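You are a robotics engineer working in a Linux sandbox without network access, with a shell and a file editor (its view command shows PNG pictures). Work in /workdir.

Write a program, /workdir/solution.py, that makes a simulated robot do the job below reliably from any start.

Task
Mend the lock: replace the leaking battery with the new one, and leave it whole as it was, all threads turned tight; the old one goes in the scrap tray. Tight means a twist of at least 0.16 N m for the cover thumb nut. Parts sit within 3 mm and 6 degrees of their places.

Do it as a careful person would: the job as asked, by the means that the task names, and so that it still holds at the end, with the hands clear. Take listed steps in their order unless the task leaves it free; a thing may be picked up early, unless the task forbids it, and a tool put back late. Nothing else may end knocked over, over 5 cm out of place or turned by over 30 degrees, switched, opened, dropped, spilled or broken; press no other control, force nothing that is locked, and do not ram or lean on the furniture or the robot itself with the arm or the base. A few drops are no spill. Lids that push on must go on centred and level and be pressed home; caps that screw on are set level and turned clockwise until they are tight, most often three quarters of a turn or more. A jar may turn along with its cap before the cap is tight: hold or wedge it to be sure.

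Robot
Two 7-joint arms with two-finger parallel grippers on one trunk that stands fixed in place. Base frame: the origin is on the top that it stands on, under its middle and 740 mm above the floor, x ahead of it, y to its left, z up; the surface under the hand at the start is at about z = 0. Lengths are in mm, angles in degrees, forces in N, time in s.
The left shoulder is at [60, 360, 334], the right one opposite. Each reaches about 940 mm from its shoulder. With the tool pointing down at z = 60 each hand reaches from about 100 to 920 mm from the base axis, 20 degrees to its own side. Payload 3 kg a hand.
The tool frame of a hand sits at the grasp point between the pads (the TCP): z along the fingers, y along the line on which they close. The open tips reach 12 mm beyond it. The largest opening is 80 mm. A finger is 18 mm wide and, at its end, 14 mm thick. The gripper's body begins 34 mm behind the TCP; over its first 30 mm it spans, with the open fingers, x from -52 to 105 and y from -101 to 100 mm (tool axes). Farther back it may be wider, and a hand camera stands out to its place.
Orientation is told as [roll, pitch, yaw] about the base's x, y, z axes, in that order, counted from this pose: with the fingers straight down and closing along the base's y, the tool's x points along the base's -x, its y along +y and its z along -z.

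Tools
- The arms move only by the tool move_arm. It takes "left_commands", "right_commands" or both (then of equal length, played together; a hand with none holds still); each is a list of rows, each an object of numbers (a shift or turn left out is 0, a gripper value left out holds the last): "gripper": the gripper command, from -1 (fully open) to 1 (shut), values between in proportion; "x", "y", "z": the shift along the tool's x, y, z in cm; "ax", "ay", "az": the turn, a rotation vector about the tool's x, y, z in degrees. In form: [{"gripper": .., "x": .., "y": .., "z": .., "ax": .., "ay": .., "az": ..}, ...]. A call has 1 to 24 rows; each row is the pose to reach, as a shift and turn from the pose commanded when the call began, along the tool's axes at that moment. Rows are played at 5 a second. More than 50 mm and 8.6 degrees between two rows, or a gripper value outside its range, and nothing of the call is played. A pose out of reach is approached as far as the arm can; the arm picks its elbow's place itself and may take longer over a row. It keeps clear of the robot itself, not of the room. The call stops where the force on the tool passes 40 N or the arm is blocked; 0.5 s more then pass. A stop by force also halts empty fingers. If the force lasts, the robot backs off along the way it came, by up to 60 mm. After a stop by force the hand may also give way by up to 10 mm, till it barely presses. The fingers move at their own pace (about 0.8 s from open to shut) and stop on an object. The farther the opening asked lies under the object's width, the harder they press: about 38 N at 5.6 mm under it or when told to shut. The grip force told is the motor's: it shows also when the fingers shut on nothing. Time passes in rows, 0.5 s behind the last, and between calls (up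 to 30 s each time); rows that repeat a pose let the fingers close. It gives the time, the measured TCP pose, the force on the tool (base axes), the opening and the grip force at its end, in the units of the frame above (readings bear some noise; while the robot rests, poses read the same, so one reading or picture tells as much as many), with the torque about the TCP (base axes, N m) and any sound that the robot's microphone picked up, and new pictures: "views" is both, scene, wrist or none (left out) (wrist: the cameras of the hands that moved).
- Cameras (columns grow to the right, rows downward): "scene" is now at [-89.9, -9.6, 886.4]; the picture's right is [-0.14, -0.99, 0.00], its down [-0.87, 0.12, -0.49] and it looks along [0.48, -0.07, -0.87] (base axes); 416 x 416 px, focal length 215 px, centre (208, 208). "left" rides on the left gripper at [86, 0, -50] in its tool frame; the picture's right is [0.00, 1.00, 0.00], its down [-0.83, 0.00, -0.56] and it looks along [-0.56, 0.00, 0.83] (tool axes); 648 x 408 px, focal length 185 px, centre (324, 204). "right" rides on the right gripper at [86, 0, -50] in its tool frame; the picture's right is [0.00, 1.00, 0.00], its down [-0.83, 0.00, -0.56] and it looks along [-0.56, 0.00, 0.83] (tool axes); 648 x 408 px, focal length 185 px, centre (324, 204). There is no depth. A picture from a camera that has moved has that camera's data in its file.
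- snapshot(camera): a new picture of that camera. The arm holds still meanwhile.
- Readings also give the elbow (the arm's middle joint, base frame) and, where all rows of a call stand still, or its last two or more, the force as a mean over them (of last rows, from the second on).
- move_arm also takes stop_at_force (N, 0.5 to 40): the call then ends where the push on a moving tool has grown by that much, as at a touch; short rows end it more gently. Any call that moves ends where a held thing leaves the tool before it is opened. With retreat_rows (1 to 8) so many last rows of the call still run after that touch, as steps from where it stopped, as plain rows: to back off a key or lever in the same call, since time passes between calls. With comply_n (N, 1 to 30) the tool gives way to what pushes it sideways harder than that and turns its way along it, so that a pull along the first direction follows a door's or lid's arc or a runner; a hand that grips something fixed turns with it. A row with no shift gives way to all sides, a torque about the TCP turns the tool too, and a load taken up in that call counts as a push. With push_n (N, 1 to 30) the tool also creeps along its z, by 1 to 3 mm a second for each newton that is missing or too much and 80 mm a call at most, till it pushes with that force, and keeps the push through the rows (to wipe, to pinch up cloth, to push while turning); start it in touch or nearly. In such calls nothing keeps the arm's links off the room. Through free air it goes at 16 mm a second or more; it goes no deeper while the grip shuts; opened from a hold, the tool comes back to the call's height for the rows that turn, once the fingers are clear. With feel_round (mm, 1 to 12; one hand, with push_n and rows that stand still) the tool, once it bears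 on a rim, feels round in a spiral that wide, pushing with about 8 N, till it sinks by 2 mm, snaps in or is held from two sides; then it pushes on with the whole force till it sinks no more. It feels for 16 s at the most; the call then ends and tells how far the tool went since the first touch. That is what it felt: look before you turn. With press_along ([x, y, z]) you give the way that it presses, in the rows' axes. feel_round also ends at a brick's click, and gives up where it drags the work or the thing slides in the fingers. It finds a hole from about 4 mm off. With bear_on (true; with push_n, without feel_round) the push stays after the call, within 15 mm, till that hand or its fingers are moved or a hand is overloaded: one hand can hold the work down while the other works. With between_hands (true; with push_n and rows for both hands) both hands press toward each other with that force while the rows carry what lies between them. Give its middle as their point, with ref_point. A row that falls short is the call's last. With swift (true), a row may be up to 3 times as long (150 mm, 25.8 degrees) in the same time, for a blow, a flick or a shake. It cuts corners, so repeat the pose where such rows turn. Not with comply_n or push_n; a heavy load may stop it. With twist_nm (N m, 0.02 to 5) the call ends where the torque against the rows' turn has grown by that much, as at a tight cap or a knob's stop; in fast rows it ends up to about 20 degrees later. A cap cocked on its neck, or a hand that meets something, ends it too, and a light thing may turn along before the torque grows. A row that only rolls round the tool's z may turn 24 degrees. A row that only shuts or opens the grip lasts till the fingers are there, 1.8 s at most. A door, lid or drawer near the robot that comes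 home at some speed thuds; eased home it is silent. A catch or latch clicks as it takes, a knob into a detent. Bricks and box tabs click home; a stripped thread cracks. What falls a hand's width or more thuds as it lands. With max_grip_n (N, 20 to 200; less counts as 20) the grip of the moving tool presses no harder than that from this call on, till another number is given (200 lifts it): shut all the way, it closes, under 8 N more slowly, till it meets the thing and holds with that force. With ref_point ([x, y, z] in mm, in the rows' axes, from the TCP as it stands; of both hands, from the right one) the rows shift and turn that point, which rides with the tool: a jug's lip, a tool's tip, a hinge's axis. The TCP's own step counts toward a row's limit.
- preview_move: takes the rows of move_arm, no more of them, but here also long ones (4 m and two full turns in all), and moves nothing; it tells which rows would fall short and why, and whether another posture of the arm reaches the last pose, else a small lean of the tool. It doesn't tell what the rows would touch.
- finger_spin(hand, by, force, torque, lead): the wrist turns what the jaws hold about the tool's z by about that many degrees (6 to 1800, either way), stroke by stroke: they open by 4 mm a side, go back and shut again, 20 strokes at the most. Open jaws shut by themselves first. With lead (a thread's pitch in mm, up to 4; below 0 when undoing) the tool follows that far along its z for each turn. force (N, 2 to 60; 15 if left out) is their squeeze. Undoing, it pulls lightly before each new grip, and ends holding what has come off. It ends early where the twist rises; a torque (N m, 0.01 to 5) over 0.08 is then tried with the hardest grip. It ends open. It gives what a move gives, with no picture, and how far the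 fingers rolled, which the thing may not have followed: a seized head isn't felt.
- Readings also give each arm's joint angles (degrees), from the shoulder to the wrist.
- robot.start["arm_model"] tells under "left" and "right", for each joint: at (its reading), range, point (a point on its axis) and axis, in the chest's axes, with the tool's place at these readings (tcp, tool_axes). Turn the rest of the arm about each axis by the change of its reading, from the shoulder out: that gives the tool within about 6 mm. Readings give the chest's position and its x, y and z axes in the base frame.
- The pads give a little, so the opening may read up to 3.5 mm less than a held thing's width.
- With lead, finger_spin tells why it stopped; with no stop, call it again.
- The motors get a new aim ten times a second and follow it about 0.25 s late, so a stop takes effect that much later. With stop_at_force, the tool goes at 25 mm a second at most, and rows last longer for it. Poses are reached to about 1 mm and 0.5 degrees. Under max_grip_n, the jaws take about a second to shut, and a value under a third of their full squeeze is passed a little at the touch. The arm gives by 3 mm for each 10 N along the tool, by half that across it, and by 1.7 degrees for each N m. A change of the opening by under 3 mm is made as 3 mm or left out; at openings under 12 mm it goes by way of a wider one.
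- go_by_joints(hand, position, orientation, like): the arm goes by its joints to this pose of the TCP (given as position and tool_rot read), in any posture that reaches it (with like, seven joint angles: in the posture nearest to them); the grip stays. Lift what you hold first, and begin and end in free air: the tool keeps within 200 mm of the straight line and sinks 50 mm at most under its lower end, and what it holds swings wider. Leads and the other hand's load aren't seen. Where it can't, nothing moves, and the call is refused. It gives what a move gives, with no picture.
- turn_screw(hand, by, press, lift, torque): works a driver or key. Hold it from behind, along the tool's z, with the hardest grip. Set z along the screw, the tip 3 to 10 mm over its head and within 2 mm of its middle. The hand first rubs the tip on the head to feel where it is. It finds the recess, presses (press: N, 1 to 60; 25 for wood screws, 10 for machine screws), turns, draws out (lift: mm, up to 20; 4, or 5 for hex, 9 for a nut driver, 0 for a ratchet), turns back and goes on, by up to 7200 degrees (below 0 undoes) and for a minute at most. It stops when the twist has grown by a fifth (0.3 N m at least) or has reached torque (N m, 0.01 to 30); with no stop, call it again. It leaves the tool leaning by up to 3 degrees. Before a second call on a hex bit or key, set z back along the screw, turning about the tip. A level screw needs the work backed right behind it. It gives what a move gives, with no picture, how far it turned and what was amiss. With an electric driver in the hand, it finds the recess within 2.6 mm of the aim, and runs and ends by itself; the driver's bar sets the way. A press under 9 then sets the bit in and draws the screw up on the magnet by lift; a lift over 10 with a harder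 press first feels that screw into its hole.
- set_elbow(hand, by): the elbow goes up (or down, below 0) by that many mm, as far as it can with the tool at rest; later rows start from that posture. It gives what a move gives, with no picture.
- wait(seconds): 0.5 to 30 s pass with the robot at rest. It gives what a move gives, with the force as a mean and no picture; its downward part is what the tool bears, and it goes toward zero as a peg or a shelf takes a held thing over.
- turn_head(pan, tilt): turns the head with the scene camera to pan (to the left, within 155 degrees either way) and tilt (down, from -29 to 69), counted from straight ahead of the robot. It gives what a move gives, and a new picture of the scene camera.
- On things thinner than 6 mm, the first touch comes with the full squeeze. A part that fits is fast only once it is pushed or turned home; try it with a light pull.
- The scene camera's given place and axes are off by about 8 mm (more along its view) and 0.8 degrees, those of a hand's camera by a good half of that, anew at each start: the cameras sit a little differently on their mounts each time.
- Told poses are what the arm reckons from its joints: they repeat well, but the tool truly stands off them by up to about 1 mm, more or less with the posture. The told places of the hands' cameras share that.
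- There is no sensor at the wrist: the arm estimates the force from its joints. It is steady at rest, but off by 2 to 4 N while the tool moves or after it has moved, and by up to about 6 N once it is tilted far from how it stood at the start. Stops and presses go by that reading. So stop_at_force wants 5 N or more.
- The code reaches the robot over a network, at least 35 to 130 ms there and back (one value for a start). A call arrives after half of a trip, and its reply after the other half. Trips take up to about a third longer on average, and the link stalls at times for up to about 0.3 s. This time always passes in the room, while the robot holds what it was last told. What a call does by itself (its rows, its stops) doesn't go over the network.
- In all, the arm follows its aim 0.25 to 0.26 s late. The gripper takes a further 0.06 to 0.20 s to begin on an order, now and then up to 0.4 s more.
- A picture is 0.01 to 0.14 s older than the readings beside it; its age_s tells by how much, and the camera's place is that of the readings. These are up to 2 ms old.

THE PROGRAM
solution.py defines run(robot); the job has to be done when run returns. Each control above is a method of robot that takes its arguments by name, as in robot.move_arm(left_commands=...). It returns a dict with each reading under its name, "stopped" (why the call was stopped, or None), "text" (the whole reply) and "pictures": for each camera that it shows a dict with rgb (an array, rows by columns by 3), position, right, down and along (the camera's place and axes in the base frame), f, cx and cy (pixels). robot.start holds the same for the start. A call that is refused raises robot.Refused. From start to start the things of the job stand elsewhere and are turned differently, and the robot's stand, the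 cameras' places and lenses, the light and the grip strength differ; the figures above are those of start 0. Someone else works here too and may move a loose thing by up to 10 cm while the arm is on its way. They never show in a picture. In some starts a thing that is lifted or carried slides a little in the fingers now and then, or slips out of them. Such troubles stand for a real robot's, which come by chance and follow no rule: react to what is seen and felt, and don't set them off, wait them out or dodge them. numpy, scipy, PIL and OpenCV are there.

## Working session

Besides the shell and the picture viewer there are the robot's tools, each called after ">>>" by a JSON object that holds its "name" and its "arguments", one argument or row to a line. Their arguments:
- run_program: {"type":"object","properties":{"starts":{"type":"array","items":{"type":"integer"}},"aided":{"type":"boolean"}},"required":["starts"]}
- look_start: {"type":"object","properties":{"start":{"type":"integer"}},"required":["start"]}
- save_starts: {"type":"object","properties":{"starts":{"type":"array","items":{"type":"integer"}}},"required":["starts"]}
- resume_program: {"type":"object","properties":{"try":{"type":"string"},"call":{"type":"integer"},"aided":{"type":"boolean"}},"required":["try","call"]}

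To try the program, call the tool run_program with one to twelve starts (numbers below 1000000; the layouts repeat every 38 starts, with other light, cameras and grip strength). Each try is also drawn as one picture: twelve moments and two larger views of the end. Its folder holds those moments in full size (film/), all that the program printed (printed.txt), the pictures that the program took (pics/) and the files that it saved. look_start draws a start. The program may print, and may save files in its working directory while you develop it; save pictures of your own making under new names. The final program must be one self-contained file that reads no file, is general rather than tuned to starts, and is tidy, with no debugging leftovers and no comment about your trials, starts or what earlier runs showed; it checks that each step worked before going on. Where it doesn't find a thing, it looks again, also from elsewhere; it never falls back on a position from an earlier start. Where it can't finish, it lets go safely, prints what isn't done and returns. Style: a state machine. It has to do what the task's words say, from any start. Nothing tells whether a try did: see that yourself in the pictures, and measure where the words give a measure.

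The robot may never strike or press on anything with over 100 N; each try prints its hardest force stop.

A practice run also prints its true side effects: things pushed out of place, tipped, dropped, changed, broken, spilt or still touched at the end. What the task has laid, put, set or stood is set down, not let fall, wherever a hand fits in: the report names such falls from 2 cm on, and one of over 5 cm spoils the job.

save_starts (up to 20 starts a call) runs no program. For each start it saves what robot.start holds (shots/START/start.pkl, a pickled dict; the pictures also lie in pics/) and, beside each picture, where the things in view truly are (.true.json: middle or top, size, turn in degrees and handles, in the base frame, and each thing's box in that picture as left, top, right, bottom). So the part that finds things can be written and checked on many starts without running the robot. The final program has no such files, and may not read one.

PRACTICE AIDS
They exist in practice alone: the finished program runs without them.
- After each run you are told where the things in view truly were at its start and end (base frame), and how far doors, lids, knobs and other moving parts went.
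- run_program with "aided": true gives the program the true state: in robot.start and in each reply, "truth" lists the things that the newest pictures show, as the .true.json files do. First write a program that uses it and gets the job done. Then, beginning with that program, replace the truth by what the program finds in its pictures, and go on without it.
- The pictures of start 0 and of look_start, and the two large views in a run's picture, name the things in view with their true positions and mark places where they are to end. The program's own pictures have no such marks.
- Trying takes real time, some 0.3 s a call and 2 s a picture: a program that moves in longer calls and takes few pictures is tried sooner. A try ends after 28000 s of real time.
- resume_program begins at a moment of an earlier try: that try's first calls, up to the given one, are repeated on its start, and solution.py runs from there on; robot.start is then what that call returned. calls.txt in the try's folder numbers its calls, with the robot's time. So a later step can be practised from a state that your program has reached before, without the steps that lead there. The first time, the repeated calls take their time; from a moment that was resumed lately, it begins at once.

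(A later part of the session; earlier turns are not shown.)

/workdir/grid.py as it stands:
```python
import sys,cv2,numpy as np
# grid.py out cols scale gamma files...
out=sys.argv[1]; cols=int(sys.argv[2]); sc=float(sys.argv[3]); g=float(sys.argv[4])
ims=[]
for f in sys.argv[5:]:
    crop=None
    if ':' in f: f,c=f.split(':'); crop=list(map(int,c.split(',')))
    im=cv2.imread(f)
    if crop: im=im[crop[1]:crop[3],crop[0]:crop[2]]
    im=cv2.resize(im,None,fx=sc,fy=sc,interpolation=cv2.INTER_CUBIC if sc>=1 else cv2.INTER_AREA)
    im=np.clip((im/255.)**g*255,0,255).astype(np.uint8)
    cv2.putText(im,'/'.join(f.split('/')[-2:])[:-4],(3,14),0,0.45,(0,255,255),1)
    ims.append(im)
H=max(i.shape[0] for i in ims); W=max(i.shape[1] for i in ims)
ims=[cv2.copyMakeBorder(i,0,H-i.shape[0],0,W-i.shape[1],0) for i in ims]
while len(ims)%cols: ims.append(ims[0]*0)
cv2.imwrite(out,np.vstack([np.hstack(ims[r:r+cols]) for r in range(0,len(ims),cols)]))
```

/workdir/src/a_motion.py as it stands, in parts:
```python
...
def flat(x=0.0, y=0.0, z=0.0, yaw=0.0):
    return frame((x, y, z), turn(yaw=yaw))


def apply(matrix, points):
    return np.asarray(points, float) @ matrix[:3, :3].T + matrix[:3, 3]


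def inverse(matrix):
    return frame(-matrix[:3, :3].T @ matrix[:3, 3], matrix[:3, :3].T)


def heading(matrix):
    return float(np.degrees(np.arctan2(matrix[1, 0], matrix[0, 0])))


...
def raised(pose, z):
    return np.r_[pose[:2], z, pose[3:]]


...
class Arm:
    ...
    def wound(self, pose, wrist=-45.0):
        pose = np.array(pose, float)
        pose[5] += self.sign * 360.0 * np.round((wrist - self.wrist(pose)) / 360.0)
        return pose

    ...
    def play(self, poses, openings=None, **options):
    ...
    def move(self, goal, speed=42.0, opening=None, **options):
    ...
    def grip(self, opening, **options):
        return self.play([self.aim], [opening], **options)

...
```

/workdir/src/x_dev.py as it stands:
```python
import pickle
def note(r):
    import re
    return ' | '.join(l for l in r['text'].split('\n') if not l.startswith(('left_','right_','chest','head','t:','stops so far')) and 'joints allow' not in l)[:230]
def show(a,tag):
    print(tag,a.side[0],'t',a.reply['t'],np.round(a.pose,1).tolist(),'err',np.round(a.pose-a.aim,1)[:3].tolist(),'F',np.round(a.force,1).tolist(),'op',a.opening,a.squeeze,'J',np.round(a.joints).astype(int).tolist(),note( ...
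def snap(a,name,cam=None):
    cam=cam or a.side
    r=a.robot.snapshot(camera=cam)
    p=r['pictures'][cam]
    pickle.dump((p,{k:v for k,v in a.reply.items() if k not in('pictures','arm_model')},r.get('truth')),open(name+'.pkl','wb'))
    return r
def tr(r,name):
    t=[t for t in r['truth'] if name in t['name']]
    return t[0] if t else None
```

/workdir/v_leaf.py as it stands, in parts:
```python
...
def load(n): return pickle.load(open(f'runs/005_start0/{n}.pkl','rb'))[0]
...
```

View /workdir/v/a.png

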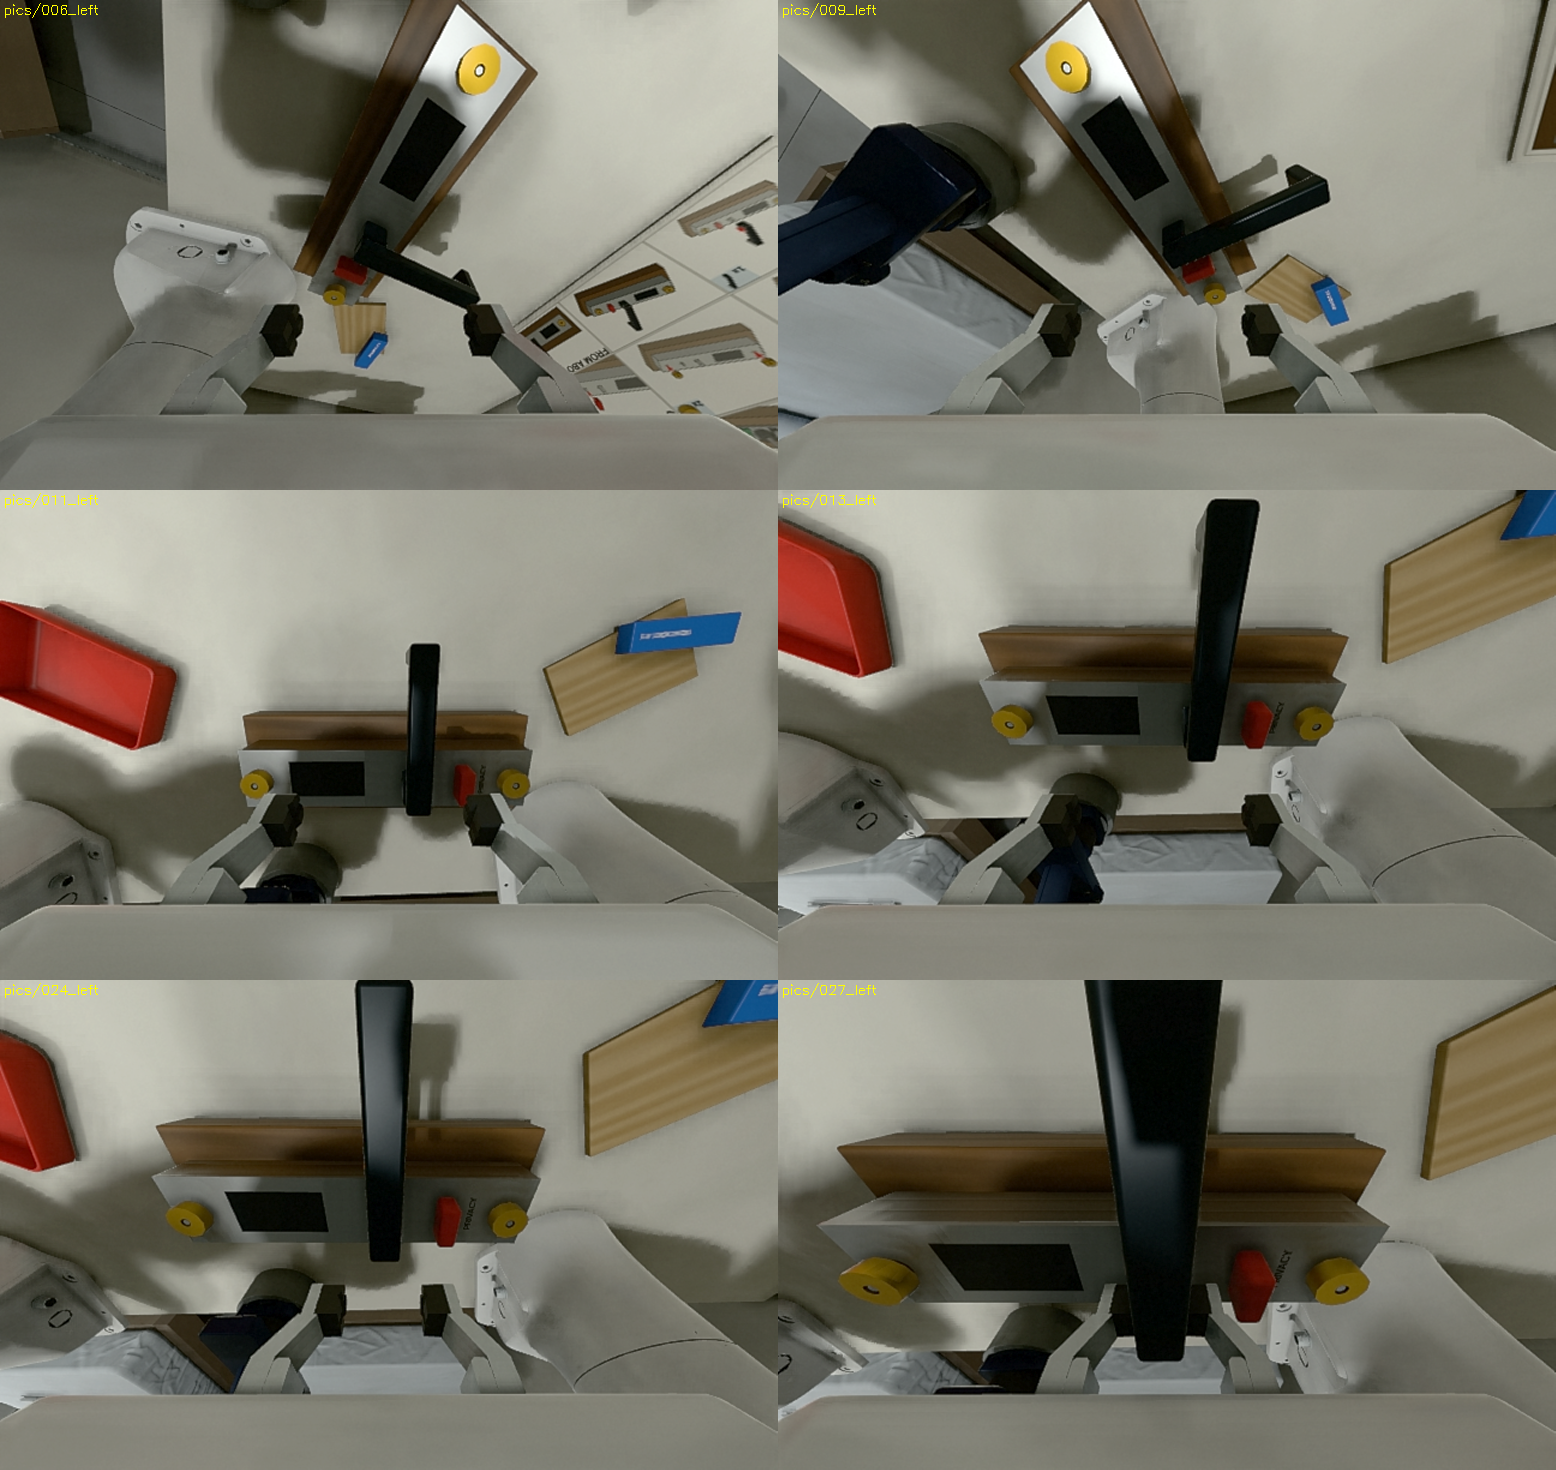

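```bash
cd /workdir; ls runs/010_start0 runs/010_start0/pics | tr '\n' ' '; python3 - <<'E'
import pickle,cv2,numpy as np
ims=[]
for n in ['i0','i1','i2','i3','i4','i5']:
    d=pickle.load(open(f'runs/010_start0/{n}.pkl','rb'))
    p=d[0]; print(n,np.round(p['position']),p.keys())
    cv2.imwrite(f'v/{n}.png',p['rgb'][:,:,::-1])
E
python3 grid.py v/a.png 2 1.3 0.8 v/i{0,1,2,3,4,5}.png
```

```text
runs/010_start0: c0.pkl c0.png c00.pkl c00.png c1.pkl c1.png c2.pkl c2.png calls.txt coverpark.pkl coverpark.png film film.png i0.pkl i0.png i1.pkl i1.png i2.pkl i2.png i3.pkl i3.png i4.pkl i4.png i5.pkl i5.png nutpark.pkl nutpark.png pics printed.txt solution.py  runs/010_start0/pics: 127_left.json 127_left.png 130_left.json 130_left.png 133_left.json 133_left.png 136_left.json 136_left.png 142_left.json 142_left.png 149_left.json 149_left.png 153_left.json 153_left.png 155_left.json 155_left.png 157_left.json 157_left.png 159_left.json 159_left.png 161_left.json 161_left.png 174_left.json 174_left.png i0 [278. -62. 221.] dict_keys(['position', 'right', 'down', 'along', 'f', 'cx', 'cy', 'age_s', 'rgb'])
i1 [278. -62. 166.] dict_keys(['position', 'right', 'down', 'along', 'f', 'cx', 'cy', 'age_s', 'rgb'])
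i2 [306. -69. 198.] dict_keys(['position', 'right', 'down', 'along', 'f', 'cx', 'cy', 'age_s', 'rgb'])
i3 [381.   2. 176.] dict_keys(['position', 'right', 'down', 'along', 'f', 'cx', 'cy', 'age_s', 'rgb'])
i4 [ 342. -166.  176.] dict_keys(['position', 'right', 'down', 'along', 'f', 'cx', 'cy', 'age_s', 'rgb'])
i5 [ 186. -134.  191.] dict_keys(['position', 'right', 'down', 'along', 'f', 'cx', 'cy', 'age_s', 'rgb'])
```

View /workdir/v/a.png

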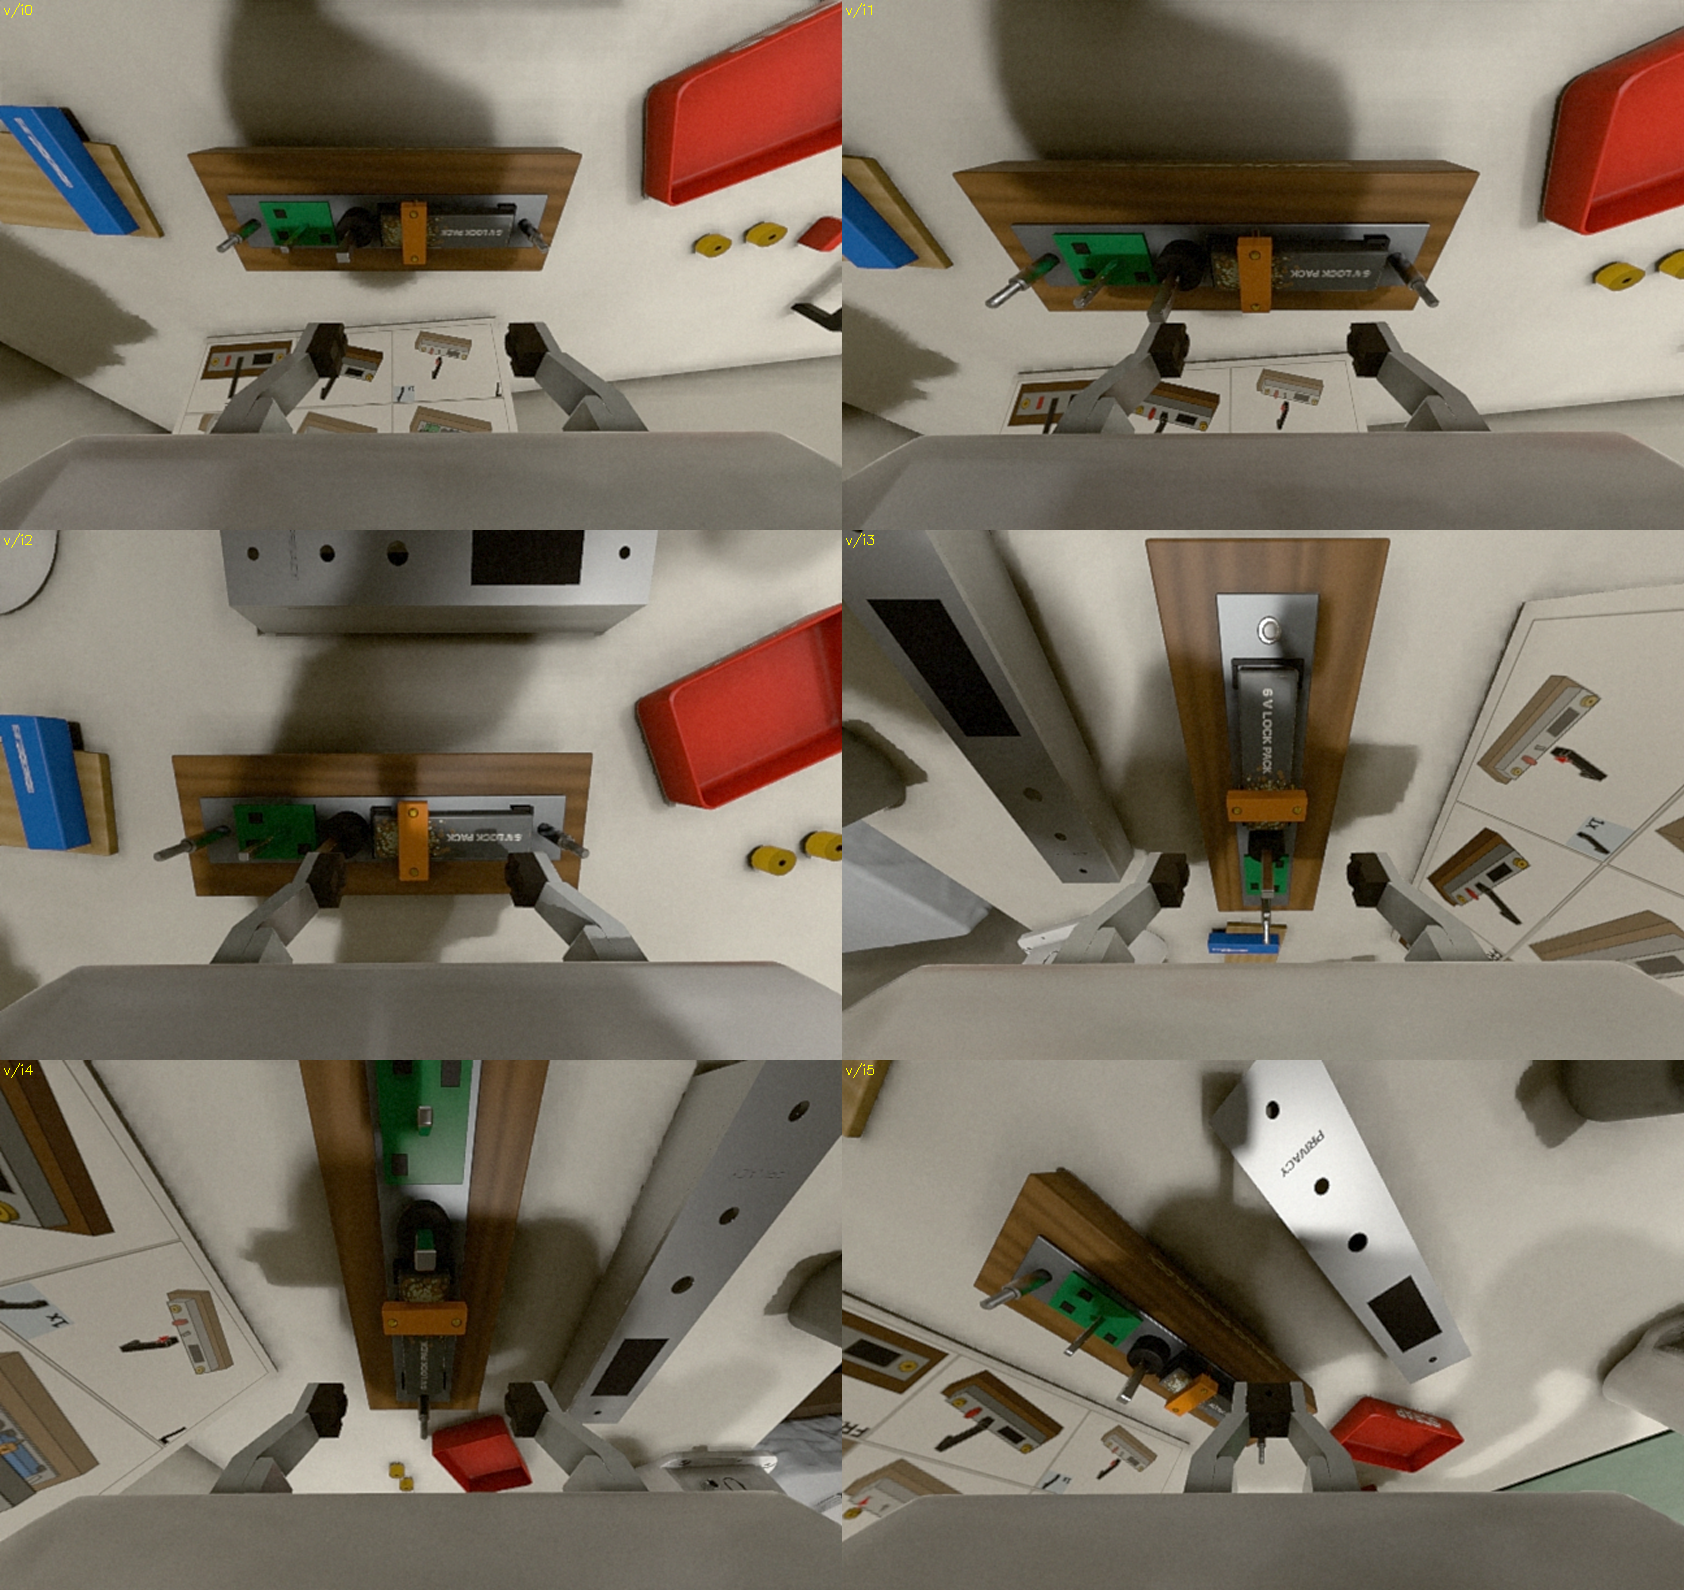

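```bash
cd /workdir; sed -n '150,180p' runs/010_start0/calls.txt | cut -c1-200; python3 - <<'E'
import pickle
d=pickle.load(open('runs/010_start0/i2.pkl','rb'))
for t in d[2] or d[1].get('truth'): print(t)
print({k:v for k,v in d[1].items() if k not in ('truth',)})
E
tail -40 runs/010_start0/solution.py; cat runs/012_start2/calls.txt | tail -3
```

```text
150 393.4 s move_arm
151 393.5 s snapshot
{'name': 'door lock', 'centre': [356.0, -110.0, 48.0], 'size': [300.0, 110.0, 96.0], 'yaw': -103.0, 'tilt': 0, 'foot_top_z': [0.0, 96.0]}
{'name': 'new battery', 'centre': [264.0, -368.0, 17.0], 'size': [105.0, 30.0, 17.0], 'yaw': -15.0, 'tilt': 0, 'foot_top_z': [8.0, 25.0]}
{'name': 'battery clamp', 'centre': [361.0, -88.0, 63.0], 'size': [18.0, 50.0, 10.0], 'yaw': -103.0, 'tilt': 0, 'foot_top_z': [58.0, 68.0]}
{'name': 'lock cover', 'centre': [191.0, -32.0, 18.0], 'size': [270.0, 58.0, 36.0], 'yaw': -103.0, 'tilt': 0, 'foot_top_z': [0.0, 36.0]}
{'name': 'cover thumb nut', 'centre': [472.0, 213.0, 7.0], 'size': [25.0, 25.0, 14.0], 'yaw': -109.0, 'tilt': 0, 'foot_top_z': [0.0, 14.0]}
{'name': 'cover thumb nut', 'centre': [469.0, 261.0, 7.0], 'size': [25.0, 25.0, 14.0], 'yaw': 72.0, 'tilt': 0, 'foot_top_z': [0.0, 14.0]}
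{'name': 'leaking battery', 'centre': [366.0, -63.0, 50.0], 'size': [105.0, 30.0, 17.0], 'yaw': -103.0, 'tilt': 0, 'foot_top_z': [41.0, 58.0]}
{'name': 'lock scrap', 'top': [338.0, 192.0, 4.0], 'size': [144.0, 94.0], 'yaw': -77.0}
{'name': 'leaflet', 'centre': [605.0, -238.0, 133.0], 'size': [420.0, 193.0, 265.0], 'yaw': -97.0, 'tilt': 0, 'foot_top_z': [0.0, 265.0]}
{'name': 'scrap tray', 'centre': [338.0, 192.0, 15.0], 'size': [150.0, 100.0, 30.0], 'yaw': -77.0, 'tilt': 0, 'foot_top_z': [0.0, 30.0]}
{'name': 'parts board', 'centre': [265.0, -415.0, 4.0], 'size': [150.0, 90.0, 8.0], 'yaw': -110.0, 'tilt': 0, 'foot_top_z': [0.0, 8.0]}
{'stopped': None, 'text': "t: 372.9\nleft_position: [361.7, -81.2, 115.6]\nleft_tool_rot: [0.0, 24.9, -13.2]\nleft_contact_force: [-0.1, -0.5, -0.5]\nleft_moment: [0.02, -0.12, 0.12]\nleft_opening: 73.9\nleft_grasp_force: 0.0\nleft_joint angles: [91.5, 35.2, -43.9, 112.4, 40.6, 70.1, 11.5]\nleft_elbow: [110.9, 128.0, 558.0]\nright_position: [400.0, -479.6, 299.6]\nright_tool_rot: [0.0, 0.0, 0.0]\nright_contact_force: [0.8, -1.1, -0.1]\nright_moment: [0.18, 0.06, 0.14]\nright_opening: 80.1\nright_grasp_force: 0.1\nright_joint angles: [-9.6, -31.9, -9.6, 154.4, -6.0, 57.3, -14.5]\nright_elbow: [-38.9, -357.0, 645.0]\nleft joints allow a turn about the tool's z of: [230.0, -120.0]\nchest position: [-0.2, 0.0, 333.9]\nchest axes: [[1.0, 0.0, 0.0], [0.0, 1.0, 0.0], [0.0, 0.0, 1.0]]\nhead pan, tilt: [-7.8, 60.9]\nstops so far: 3, the hardest at 40 N", 't': 372.9, 'left_position': [361.7, -81.2, 115.6], 'left_tool_rot': [0.0, 24.9, -13.2], 'left_contact_force': [-0.1, -0.5, -0.5], 'left_moment': [0.02, -0.12, 0.12], 'left_opening': 73.9, 'left_grasp_force': 0.0, 'left_joint angles': [91.5, 35.2, -43.9, 112.4, 40.6, 70.1, 11.5], 'left_elbow': [110.9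, 128.0, 558.0], 'right_position': [400.0, -479.6, 299.6], 'right_tool_rot': [0.0, 0.0, 0.0], 'right_contact_force': [0.8, -1.1, -0.1], 'right_moment': [0.18, 0.06, 0.14], 'right_opening': 80.1, 'right_grasp_force': 0.1, 'right_joint angles': [-9.6, -31.9, -9.6, 154.4, -6.0, 57.3, -14.5], 'right_elbow': [-38.9, -357.0, 645.0], "left joints allow a turn about the tool's z of": [230.0, -120.0], 'chest position': [-0.2, 0.0, 333.9], 'chest axes': [[1.0, 0.0, 0.0], [0.0, 1.0, 0.0], [0.0, 0.0, 1.0]], 'head pan, tilt': [-7.8, 60.9], 'stops so far': '3, the hardest at 40 N', 'arm_model': {'left': {'at': [9.67, 10.36, 4.9, 107.84, -0.98, 61.87, 14.95], 'range': [[-164.0, 164.0], [-99.0, 99.0], [-164.0, 164.0], [6.0, 174.0], [-164.0, 164.0], [-33.0, 179.0], [-209.0, 119.0]], 'point': [[60.0, 360.0, 0.0], [60.0, 360.0, 0.0], [116.0, 350.5, 310.9], [194.5, 329.9, 296.1], [559.6, 233.9, 187.6], [559.6, 233.9, 187.6], [644.6, 211.2, 80.5]], 'axis': [[0.0, 0.0, -1.0], [0.1679, 0.9858, 0.0], [-0.1773, 0.0302, -0.9837], [0.2501, 0.9681, -0.0153], [-0.8518, 0.2275, 0.472], [0.258, 0.9662, -0.0002], [0.0006, 0.0, 1.0]], 'slides': [False, False, False, False, False, False, False], 'tcp': [644.5, 211.2, -19.5], 'tool_axes': [[-1.0, 0.0, 0.0006], [0.0, 1.0, 0.0], [-0.0006, 0.0, -1.0]]}, 'right': {'at': [0.24, -11.16, 2.81, 138.23, 0.68, 52.95, 2.58], 'range': [[-164.0, 164.0], [-99.0, 99.0], [-164.0, 164.0], [6.0, 174.0], [-164.0, 164.0], [-33.0, 179.0], [-209.0, 119.0]], 'point': [[60.0, -360.0, 0.0], [60.0, -360.0, 0.0], [-1.1, -360.3, 310.1], [79.7, -355.9, 326.0], [435.3, -338.8, 160.3], [435.3, -338.8, 160.3], [523.2, -334.8, 53.2]], 'axis': [[0.0, 0.0, 1.0], [-0.0042, 1.0, 0.0], [-0.1935, -0.0008, 0.9811], [-0.0523, 0.9986, -0.0095], [0.7969, 0.036, -0.603], [-0.0451, 0.999, 0.0], [-0.0006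, 0.0, -1.0]], 'slides': [False, False, False, False, False, False, False], 'tcp': [523.1, -334.8, -46.8], 'tool_axes': [[-1.0, 0.0, 0.0006], [0.0, 1.0, 0.0], [-0.0006, 0.0, -1.0]]}}, 'left_mean force': [-0.12, 1.11, -0.66], 'right_mean force': [0.87, -0.44, -0.14], 'left hand out of reach, approached as far as the arm can': "row 2 (row 2: the arm would meet the robot's body; short by 11.0 mm and 0.0 degrees)", 'stopped in row 4 (left hand)': "the force on the tool changed by as much as was asked; the commanded pose now lies on the row's line, as far along as the tool got", 'stopped in row 2 (left hand)': "the force on the tool changed by as much as was asked; the commanded pose now lies on the row's line, as far along as the tool got"}
    def p(s,l,w,z): return s.c+s.R@np.array([l,w,z],float)
    def inv(s,p): return s.R.T@(np.array(p,float)-s.c)
    def tool(s,a=0,pitch=0): return Rz(s.yaw+90+a)@rot_of([0,pitch,0])
def roll(b,deg,dz=0,pre=(),post=(),h=None,rate=24,**kw):
    h=h or b.h
    n=int(np.ceil(abs(deg)/rate))
    rows=[dict(r) for r in pre]+[{'az':deg*i/n,'z':dz/10*i/n} for i in range(1,n+1)]+[{'az':deg,'z':dz/10,**r} for r in post]
    p,R=b.cmd.get(h) or b.pose(h)
    b.cmd[h]=(p+R[:,2]*dz,R@Rz(deg))
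    return b.call('move_arm',**{h+'_commands':rows},**kw)
def park(b,R,z,to,name,op=40):
    p=b.pose()[0]
    b.move([p[0],p[1],150],step=15); b.move([*to,150],R); b.move([*to,z+8],R); b.show('low')
    b.move([*to,z-5],R,stop_at_force=7,step=4); b.show('down'); b.grip(op); b.move([*to,90],R); r=b.snap(name); pt(r,'nut','turn','lever','cover','batt'); b.move([*to,150],R)
def run(robot):
    b=Bot(robot,'left')
    b.last={**b.last,**robot.wait(seconds=0.5)}
    L=Frame([355.6,-110],-103)
    R=L.tool()
    p=b.pose()[0]; b.move([p[0],p[1],150],step=10)
    park(b,R,13,(470,215),'nutpark')
    b.move(L.p(0,0,150),R); b.snap('c00')
    R=L.tool(-90)
    b.move(L.p(0,0,130),R,grip=74); b.snap('c0'); b.show()
    b.move(L.p(0,0,68),R); b.grip(0); b.show('grip'); b.snap('c1')
    for z in (72,80,90,100):
        b.move(L.p(0,0,z),R,step=5); b.show('up')
    b.move(L.p(0,0,145),R); r=b.snap('c2'); pt(r,'cover','batt','strap','clamp','bar')
    park(b,R,31,(190,-30),'coverpark',74)
    b.move(L.p(-30,0,170),L.tool()); r=b.snap('i0'); pt(r)
    b.move(L.p(-30,0,115),L.tool()); r=b.snap('i1')
    b.move(L.p(-30,0,115),L.tool(0,25)); r=b.snap('i2')
    b.move(L.p(-30,0,125),L.tool(-90)); r=b.snap('i3')
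    b.move(L.p(-30,0,125),L.tool(90)); r=b.snap('i4')
    b.move(L.p(-30,0,170),L.tool())
    b.move(L.p(-100,-100,170),L.tool(),grip=0)
    b.move(L.p(-100,-70,25),L.tool()); b.show('low')
    for w in (-64,-63,-62,-61,-60,-59):
        b.move(L.p(-100,w,25),L.tool()); b.show('push')
    b.move(L.p(-100,-80,25),L.tool());b.move(L.p(-100,-80,150),L.tool()); r=b.snap('i5'); pt(r,'door lock')
113 155.2 s snapshot
114 157.9 s move_arm
115 158.0 s snapshot
```

```bash
cd /workdir; cat runs/010_start0/calls.txt | sed -n '1,3p;120,152p' | tr '\n' ';'; python3 - <<'E'
import pickle,cv2,numpy as np
for n in ['i1','i3','i4']:
    d=pickle.load(open(f'runs/010_start0/{n}.pkl','rb'))
    print(n,d[1]['t'])
E
python3 grid.py v/a.png 2 4 0.6 v/i1.png:240,160,480,260 v/i2.png:260,190,500,290 v/i3.png:270,60,390,260 v/i4.png:270,100,390,300
```

```text
1 1.6 s move_arm;2 3.4 s move_arm;3 6.2 s move_arm;120 357.5 s move_arm;121 357.5 s snapshot;122 358.3 s move_arm;123 361.1 s move_arm;124 362.3 s move_arm;125 363.8 s move_arm;126 364.8 s move_arm;127 366.0 s move_arm;128 366.0 s snapshot;129 367.0 s move_arm;130 370.2 s move_arm;131 370.2 s snapshot;132 371.4 s move_arm;133 371.5 s snapshot;134 372.9 s move_arm;135 372.9 s snapshot;136 375.9 s move_arm;137 376.0 s snapshot;138 381.2 s move_arm;139 381.3 s snapshot;140 383.3 s move_arm;141 384.6 s move_arm;142 386.2 s move_arm;143 387.2 s move_arm;144 388.0 s move_arm;145 388.8 s move_arm;146 389.6 s move_arm;147 390.4 s move_arm;148 391.1 s move_arm;149 391.9 s move_arm;150 393.4 s move_arm;151 393.5 s snapshot;i1 371.4
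i3 375.9
i4 381.2
```

View /workdir/v/a.png

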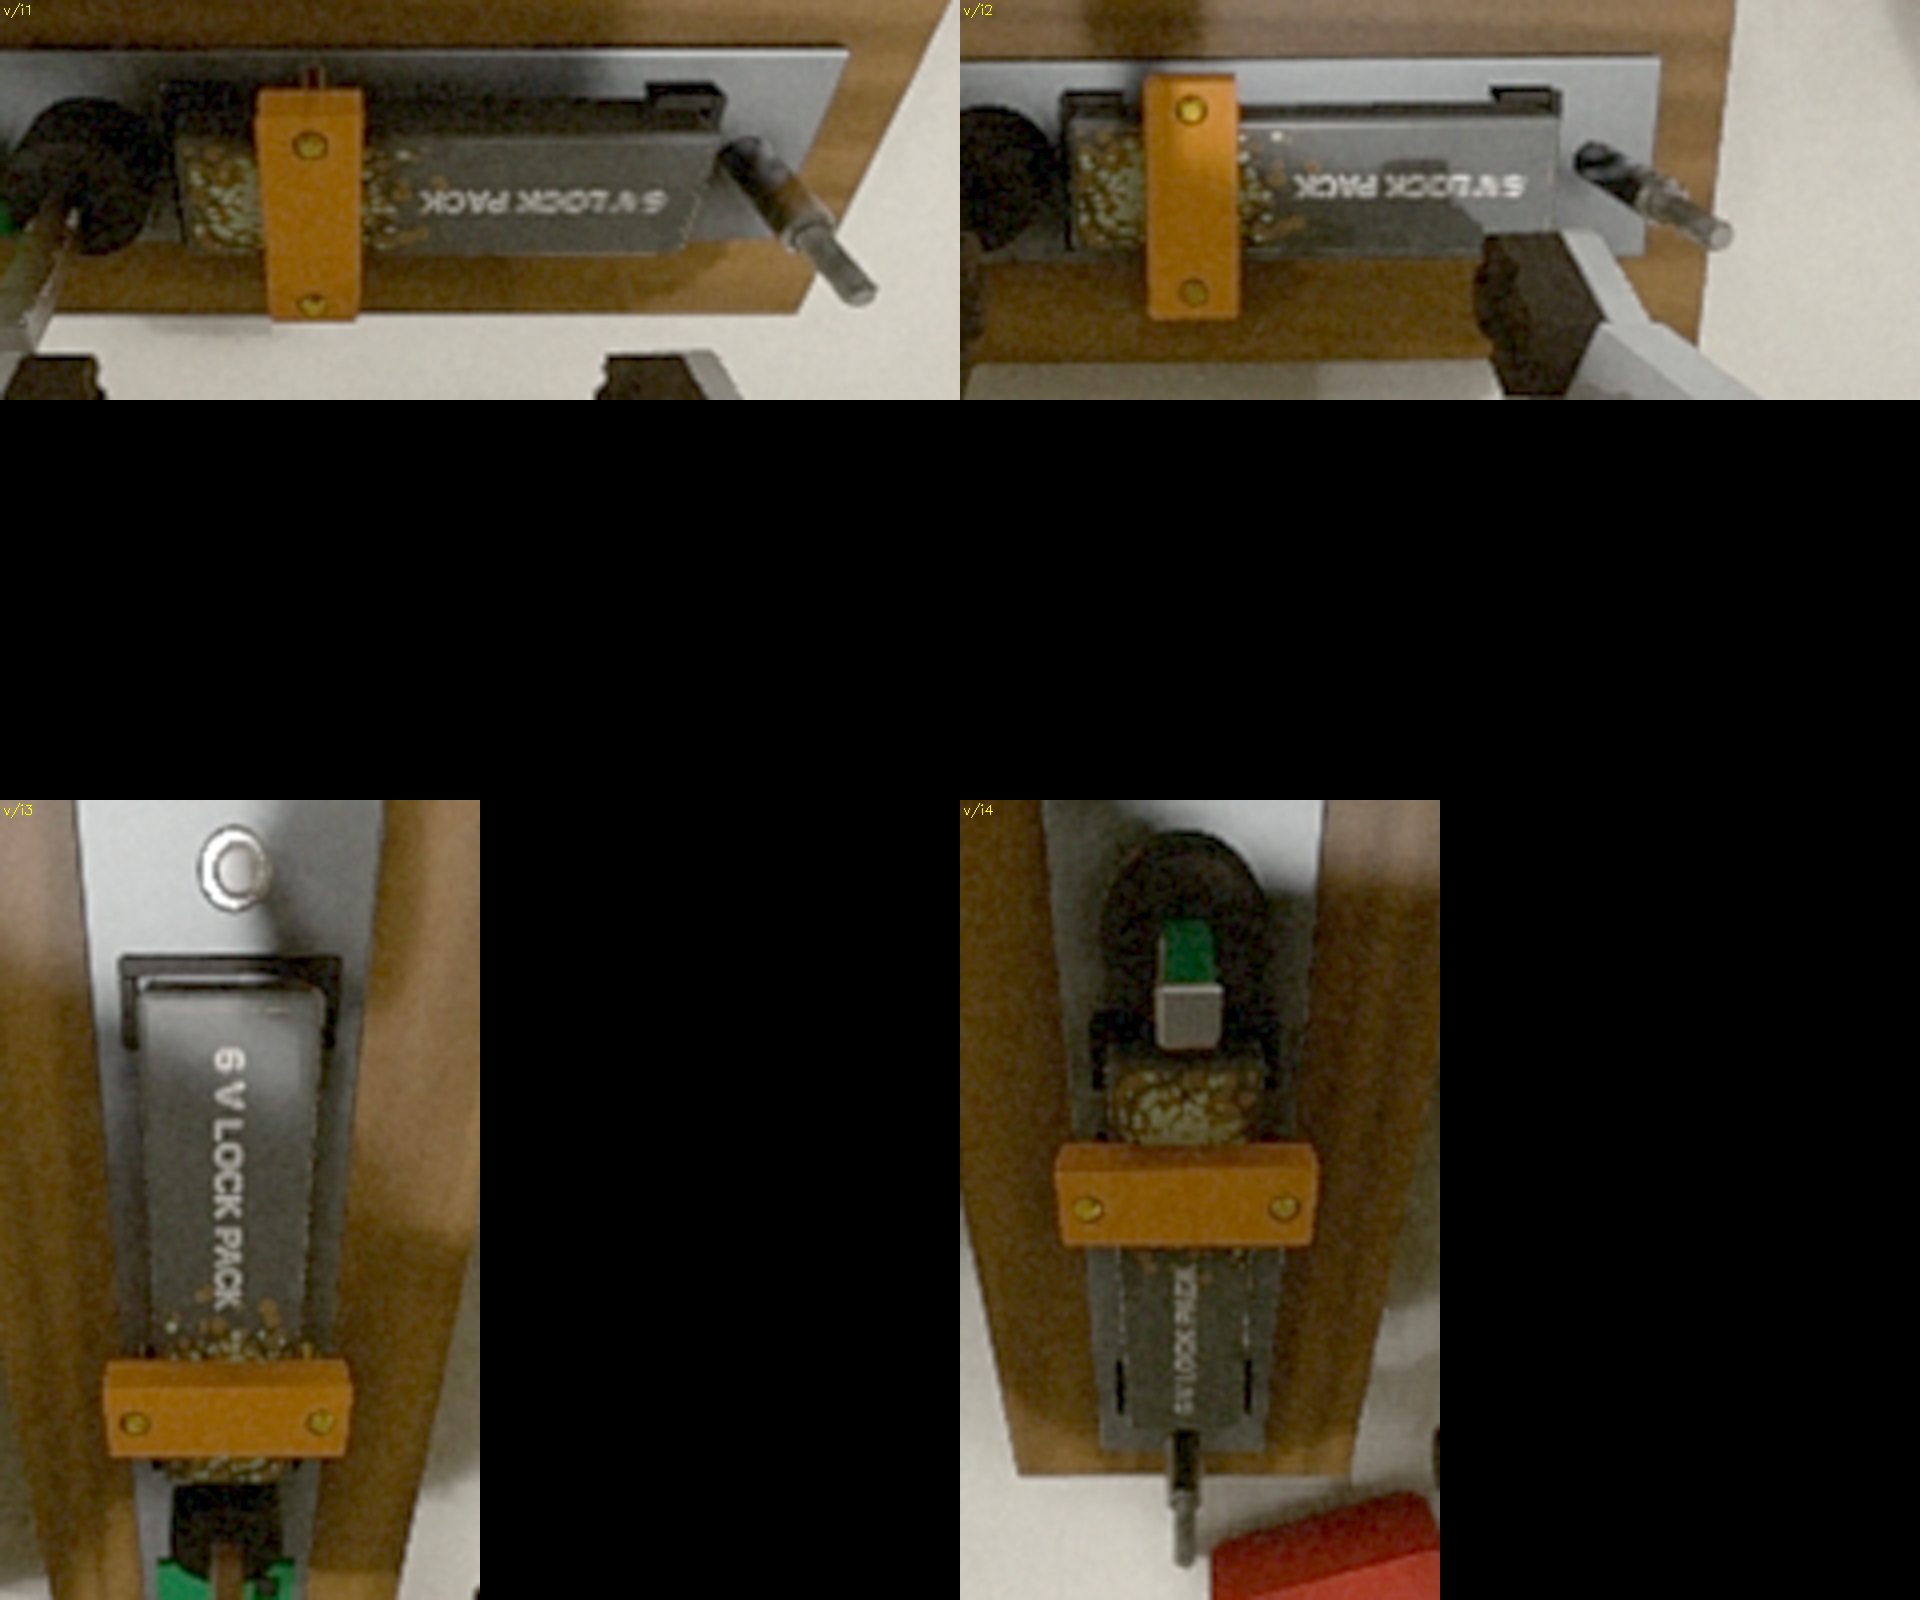

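```bash
cd /workdir; cat > src/e10.py <<'E'
def run(robot):
    r=robot.wait(seconds=0.5)
    A=Arm(robot,'left',r); B=Arm(robot,'right',r)
    L=flat(355.6,-110,0,-103)
    def at(l,w,z,a=-90,pitch=0,F=L): return A.wound(np.r_[apply(F,[l,w,z]),0,pitch,heading(F)+90+a])
    def go(p,tag='',**kw):
        ok=A.move(p,**kw)
        if not ok or 'heard' in A.reply['text']: show(A,'!'+tag)
        return ok
    def t(r,n):
        x=tr(r,n)
        if x: print('   ',n,np.round(apply(inverse(L),x['centre']),1).tolist(),x['centre'],x['yaw'],x['tilt'],x['foot_top_z'])
    go(raised(A.aim,150)); go(at(-22.5,0,150),opening=66); snap(A,'cl0')
    go(at(-22.5,0,67)); A.grip(0); show(A,'clamp grip'); snap(A,'cl1')
    for z in (69,71,74,80):
        go(at(-22.5,0,z),speed=4); show(A,'up')
    go(at(-22.5,0,130)); t(snap(A,'cl2'),'clamp')
    P=np.r_[470,120,0,0,0,-103.]
    go(raised(P,130)); go(raised(P,20)); A.move(raised(P,8),speed=4,stop_at_force=7); show(A,'clamp down'); zc=A.aim[2]
    A.grip(66); go(raised(P,90)); t(snap(A,'cl3'),'clamp'); go(raised(P,130))
    go(at(-48,0,130),opening=46); snap(A,'ob0'); go(at(-48,0,58)); A.grip(0); show(A,'batt grip'); snap(A,'ob1')
    for z in (60,63,70):
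        go(at(-48,0,z),speed=4); show(A,'up')
    go(at(-48,0,130)); t(snap(A,'ob2'),'leak')
    for dl,dw in ((0,0),(1.5,0),(0,1.5),(0,-2.5)):
        go(at(-48+dl,dw,90)); go(at(-48+dl,dw,74)); A.move(at(-48+dl,dw,55),speed=4,stop_at_force=7); show(A,'batt in %s %s'%(dl,dw)); go(raised(A.aim,90))
    go(at(-48,0,130))
    Q=np.r_[470,20,0,0,0,-103.]
    go(raised(Q,130)); go(raised(Q,25)); A.move(raised(Q,12),speed=4,stop_at_force=7); show(A,'batt down'); zb=A.aim[2]
    A.grip(46); go(raised(Q,90)); t(snap(A,'ob3'),'leak'); go(raised(Q,130))
    go(at(-30,0,130),opening=80); snap(A,'e0'); go(at(-30,0,130,0,20)); snap(A,'e1'); go(at(-30,0,150,-180,0)); snap(A,'e2'); go(at(-30,0,130,-180,20)); snap(A,'e3')
    go(raised(Q,130),opening=46); go(raised(Q,zb)); A.grip(0); go(raised(Q,130)); go(at(-48,0,130)); go(at(-48,0,76)); snap(A,'ob4')
    A.move(at(-48,0,55),speed=4,stop_at_force=7); show(A,'batt in'); A.grip(46); go(at(-48,0,130)); t(snap(A,'ob5'),'leak')
    go(raised(P,130),opening=66); go(raised(P,zc)); A.grip(0); show(A,'clamp grip'); snap(A,'cl4'); go(raised(P,130)); go(at(-22.5,0,130)); go(at(-22.5,0,84)); snap(A,'cl5')
    for dl,dw in ((2,0),(1,0),(0,1),(0,0)):
        go(at(-22.5+dl,dw,84)); A.move(at(-22.5+dl,dw,64),speed=3,stop_at_force=7); show(A,'clamp in %s %s'%(dl,dw))
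        if dl or dw: go(raised(A.aim,84))
    A.play([A.aim]*8,push_n=15); show(A,'push15'); A.play([A.aim]*8,push_n=28); show(A,'push28')
    A.grip(66); go(at(-22.5,0,130)); t(snap(A,'cl6'),'clamp')
    C=np.r_[190,-30,0,0,0,-103.]
    go(raised(C,130),opening=74); snap(A,'co0'); go(raised(C,31)); A.grip(0); show(A,'cover grip'); snap(A,'co1'); go(raised(C,145)); go(at(0,0,145)); snap(A,'co2')
    for dl,dw in ((3,0),(0,2),(1.5,0),(0,0)):
        go(at(dl,dw,135)); A.move(at(dl,dw,64),speed=5,stop_at_force=8); show(A,'cover in %s %s'%(dl,dw))
        if dl or dw: go(raised(A.aim,135))
    A.grip(74); go(at(0,0,150)); r=snap(A,'co3'); t(r,'cover'); t(r,'door lock')
    N=np.r_[472,213,0,0,0,-103.]
    go(raised(N,150),opening=36); r=snap(A,'n0'); print([x for x in r['truth'] if 'nut' in x['name']])
E
cat src/a_motion.py src/x_dev.py src/e10.py > solution.py
```

```text
(no output)
```

>>> {"name": "resume_program", "arguments": {
  "try": "010_start0",
  "call": 133,
  "aided": true
}}

```text
start 0: the program ran to its end; ended at 533 s after 122 calls; force stops 2, the hardest at 40 N; side effects: none; picture: runs/013_start0/film.png
truly, at the start (base frame, mm): door lock middle [356.0, -110.0, 48.0], turned -103.0 degrees; new battery middle [264.0, -368.0, 17.0], turned -15.0 degrees; lock cover middle [356.0, -110.0, 55.0], turned -103.0 degrees; door lever middle [401.0, -147.0, 95.0], turned -103.0 degrees; lock scrap top [338.0, 192.0, 4.0], turned -77.0 degrees; leaflet middle [605.0, -238.0, 133.0], turned -97.0 degrees; parts board middle [265.0, -415.0, 4.0], turned -110.0 degrees; scrap tray middle [338.0, 192.0, 15.0], turned -77.0 degrees
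truly, at the end (base frame, mm): door lock middle [356.0, -110.0, 48.0], turned -103.0 degrees; new battery middle [264.0, -368.0, 17.0], turned -15.0 degrees; lock cover middle [356.0, -109.0, 55.0], turned -103.0 degrees; cover thumb nut middle [472.0, 213.0, 7.0], turned -109.0 degrees; cover thumb nut middle [469.0, 261.0, 7.0], turned 72.0 degrees; thumb turn middle [480.0, 318.0, 11.0], turned -103.0 degrees; door lever middle [551.0, 388.0, 21.0], turned -103.0 degrees; leaking battery middle [471.0, 21.0, 9.0], turned -103.0 degrees; lock scrap top [338.0, 192.0, 4.0], turned -77.0 degrees; scrap tray middle [338.0, 192.0, 15.0], turned -77.0 degrees; parts board middle [265.0, -415.0, 4.0], turned -110.0 degrees; leaflet middle [605.0, -238.0, 133.0], turned -97.0 degrees
in row 3 (left hand): the force on the tool changed by as much as was asked; the commanded pose now lies on the row's line, as far along as the tool got
clamp in 0 0 l t 487.5 [360.6, -88.6, 63.8, 0.0, 0.4, -103.1] err [-0.1, -0.5, -0.2] F [1.1, -1.2, -0.1] op 49.3 37.6 J [88, 30, -29, 127, 29, 30, -67] 
push15 l t 489.7 [361.1, -89.4, 53.4, 0.0, 0.2, -103.0] err [0.0, 0.0, 0.0] F [-2.5, 0.9, 11.4] op 49.3 37.8 J [86, 32, -28, 127, 30, 28, -68] 
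push28 l t 491.8 [361.1, -89.4, 53.4, 0.0, 0.1, -103.0] err [0.0, 0.0, 0.0] F [-6.5, 5.8, 27.4] op 49.3 37.6 J [86, 32, -27, 127, 30, 28, -68] 
    clamp [-21.7, 0.5, 46.0] [361.0, -89.0, 46.0] -103.0 0 [41.0, 51.0]
cover grip l t 501.3 [189.9, -28.5, 20.4, 0.0, 0.2, -103.0] err [-0.1, 1.5, -10.6] F [-0.7, -0.8, -0.7] op 57.9 37.9 J [95, 23, -16, 149, 36, 10, -58] 
cover in 3 0 l t 510.3 [354.8, -111.9, 83.1, 0.0, 0.3, -103.0] err [-0.1, 1.0, 0.0] F [-0.1, -1.3, -2.5] op 57.9 38.1 J [91, 30, -32, 124, 28, 33, -64] stopped in row 11 (left hand): the force on the tool changed by as much as was asked; the commanded pose now lies on the row's line, as far along as the tool got
cover in 0 2 l t 516.1 [357.5, -108.3, 72.9, 0.0, 0.4, -102.9] err [-0.0, 2.1, 0.0] F [0.7, -0.7, -2.0] op 57.9 38.5 J [90, 31, -30, 124, 29, 32, -65] stopped in row 15 (left hand): the force on the tool changed by as much as was asked; the commanded pose now lies on the row's line, as far along as the tool got
cover in 1.5 0 l t 521.6 [354.7, -109.8, 82.2, 0.0, 0.3, -103.0] err [-0.6, 1.7, 0.0] F [0.6, -0.9, -2.6] op 57.9 38.0 J [90, 29, -30, 125, 27, 32, -64] stopped in row 13 (left hand): the force on the tool changed by as much as was asked; the commanded pose now lies on the row's line, as far along as the tool got
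cover in 0 0 l t 527.4 [355.0, -108.0, 73.1, 0.0, 0.3, -103.0] err [-0.6, 2.0, 0.0] F [0.0, 0.7, -2.1] op 57.9 37.9 J [89, 30, -29, 125, 28, 32, -64] stopped in row 15 (left hand): the force on the tool changed by as much as was asked; the commanded pose now lies on the row's line, as far along as the tool got
    cover [-1.1, 0.2, 55.0] [356.0, -109.0, 55.0] -103.0 0 [37.0, 73.0]
    door lock [-0.1, 0.4, 48.0] [356.0, -110.0, 48.0] -103.0 0 [0.0, 96.0]
[{'name': 'cover thumb nut', 'centre': [472.0, 213.0, 7.0], 'size': [25.0, 25.0, 14.0], 'yaw': -109.0, 'tilt': 0, 'foot_top_z': [0.0, 14.0]}, {'name': 'cover thumb nut', 'centre': [469.0, 261.0, 7.0], 'size': [25.0, 25.0, 14.0], 'yaw': 72.0, 'tilt': 0, 'foot_top_z': [0.0, 14.0]}]
```

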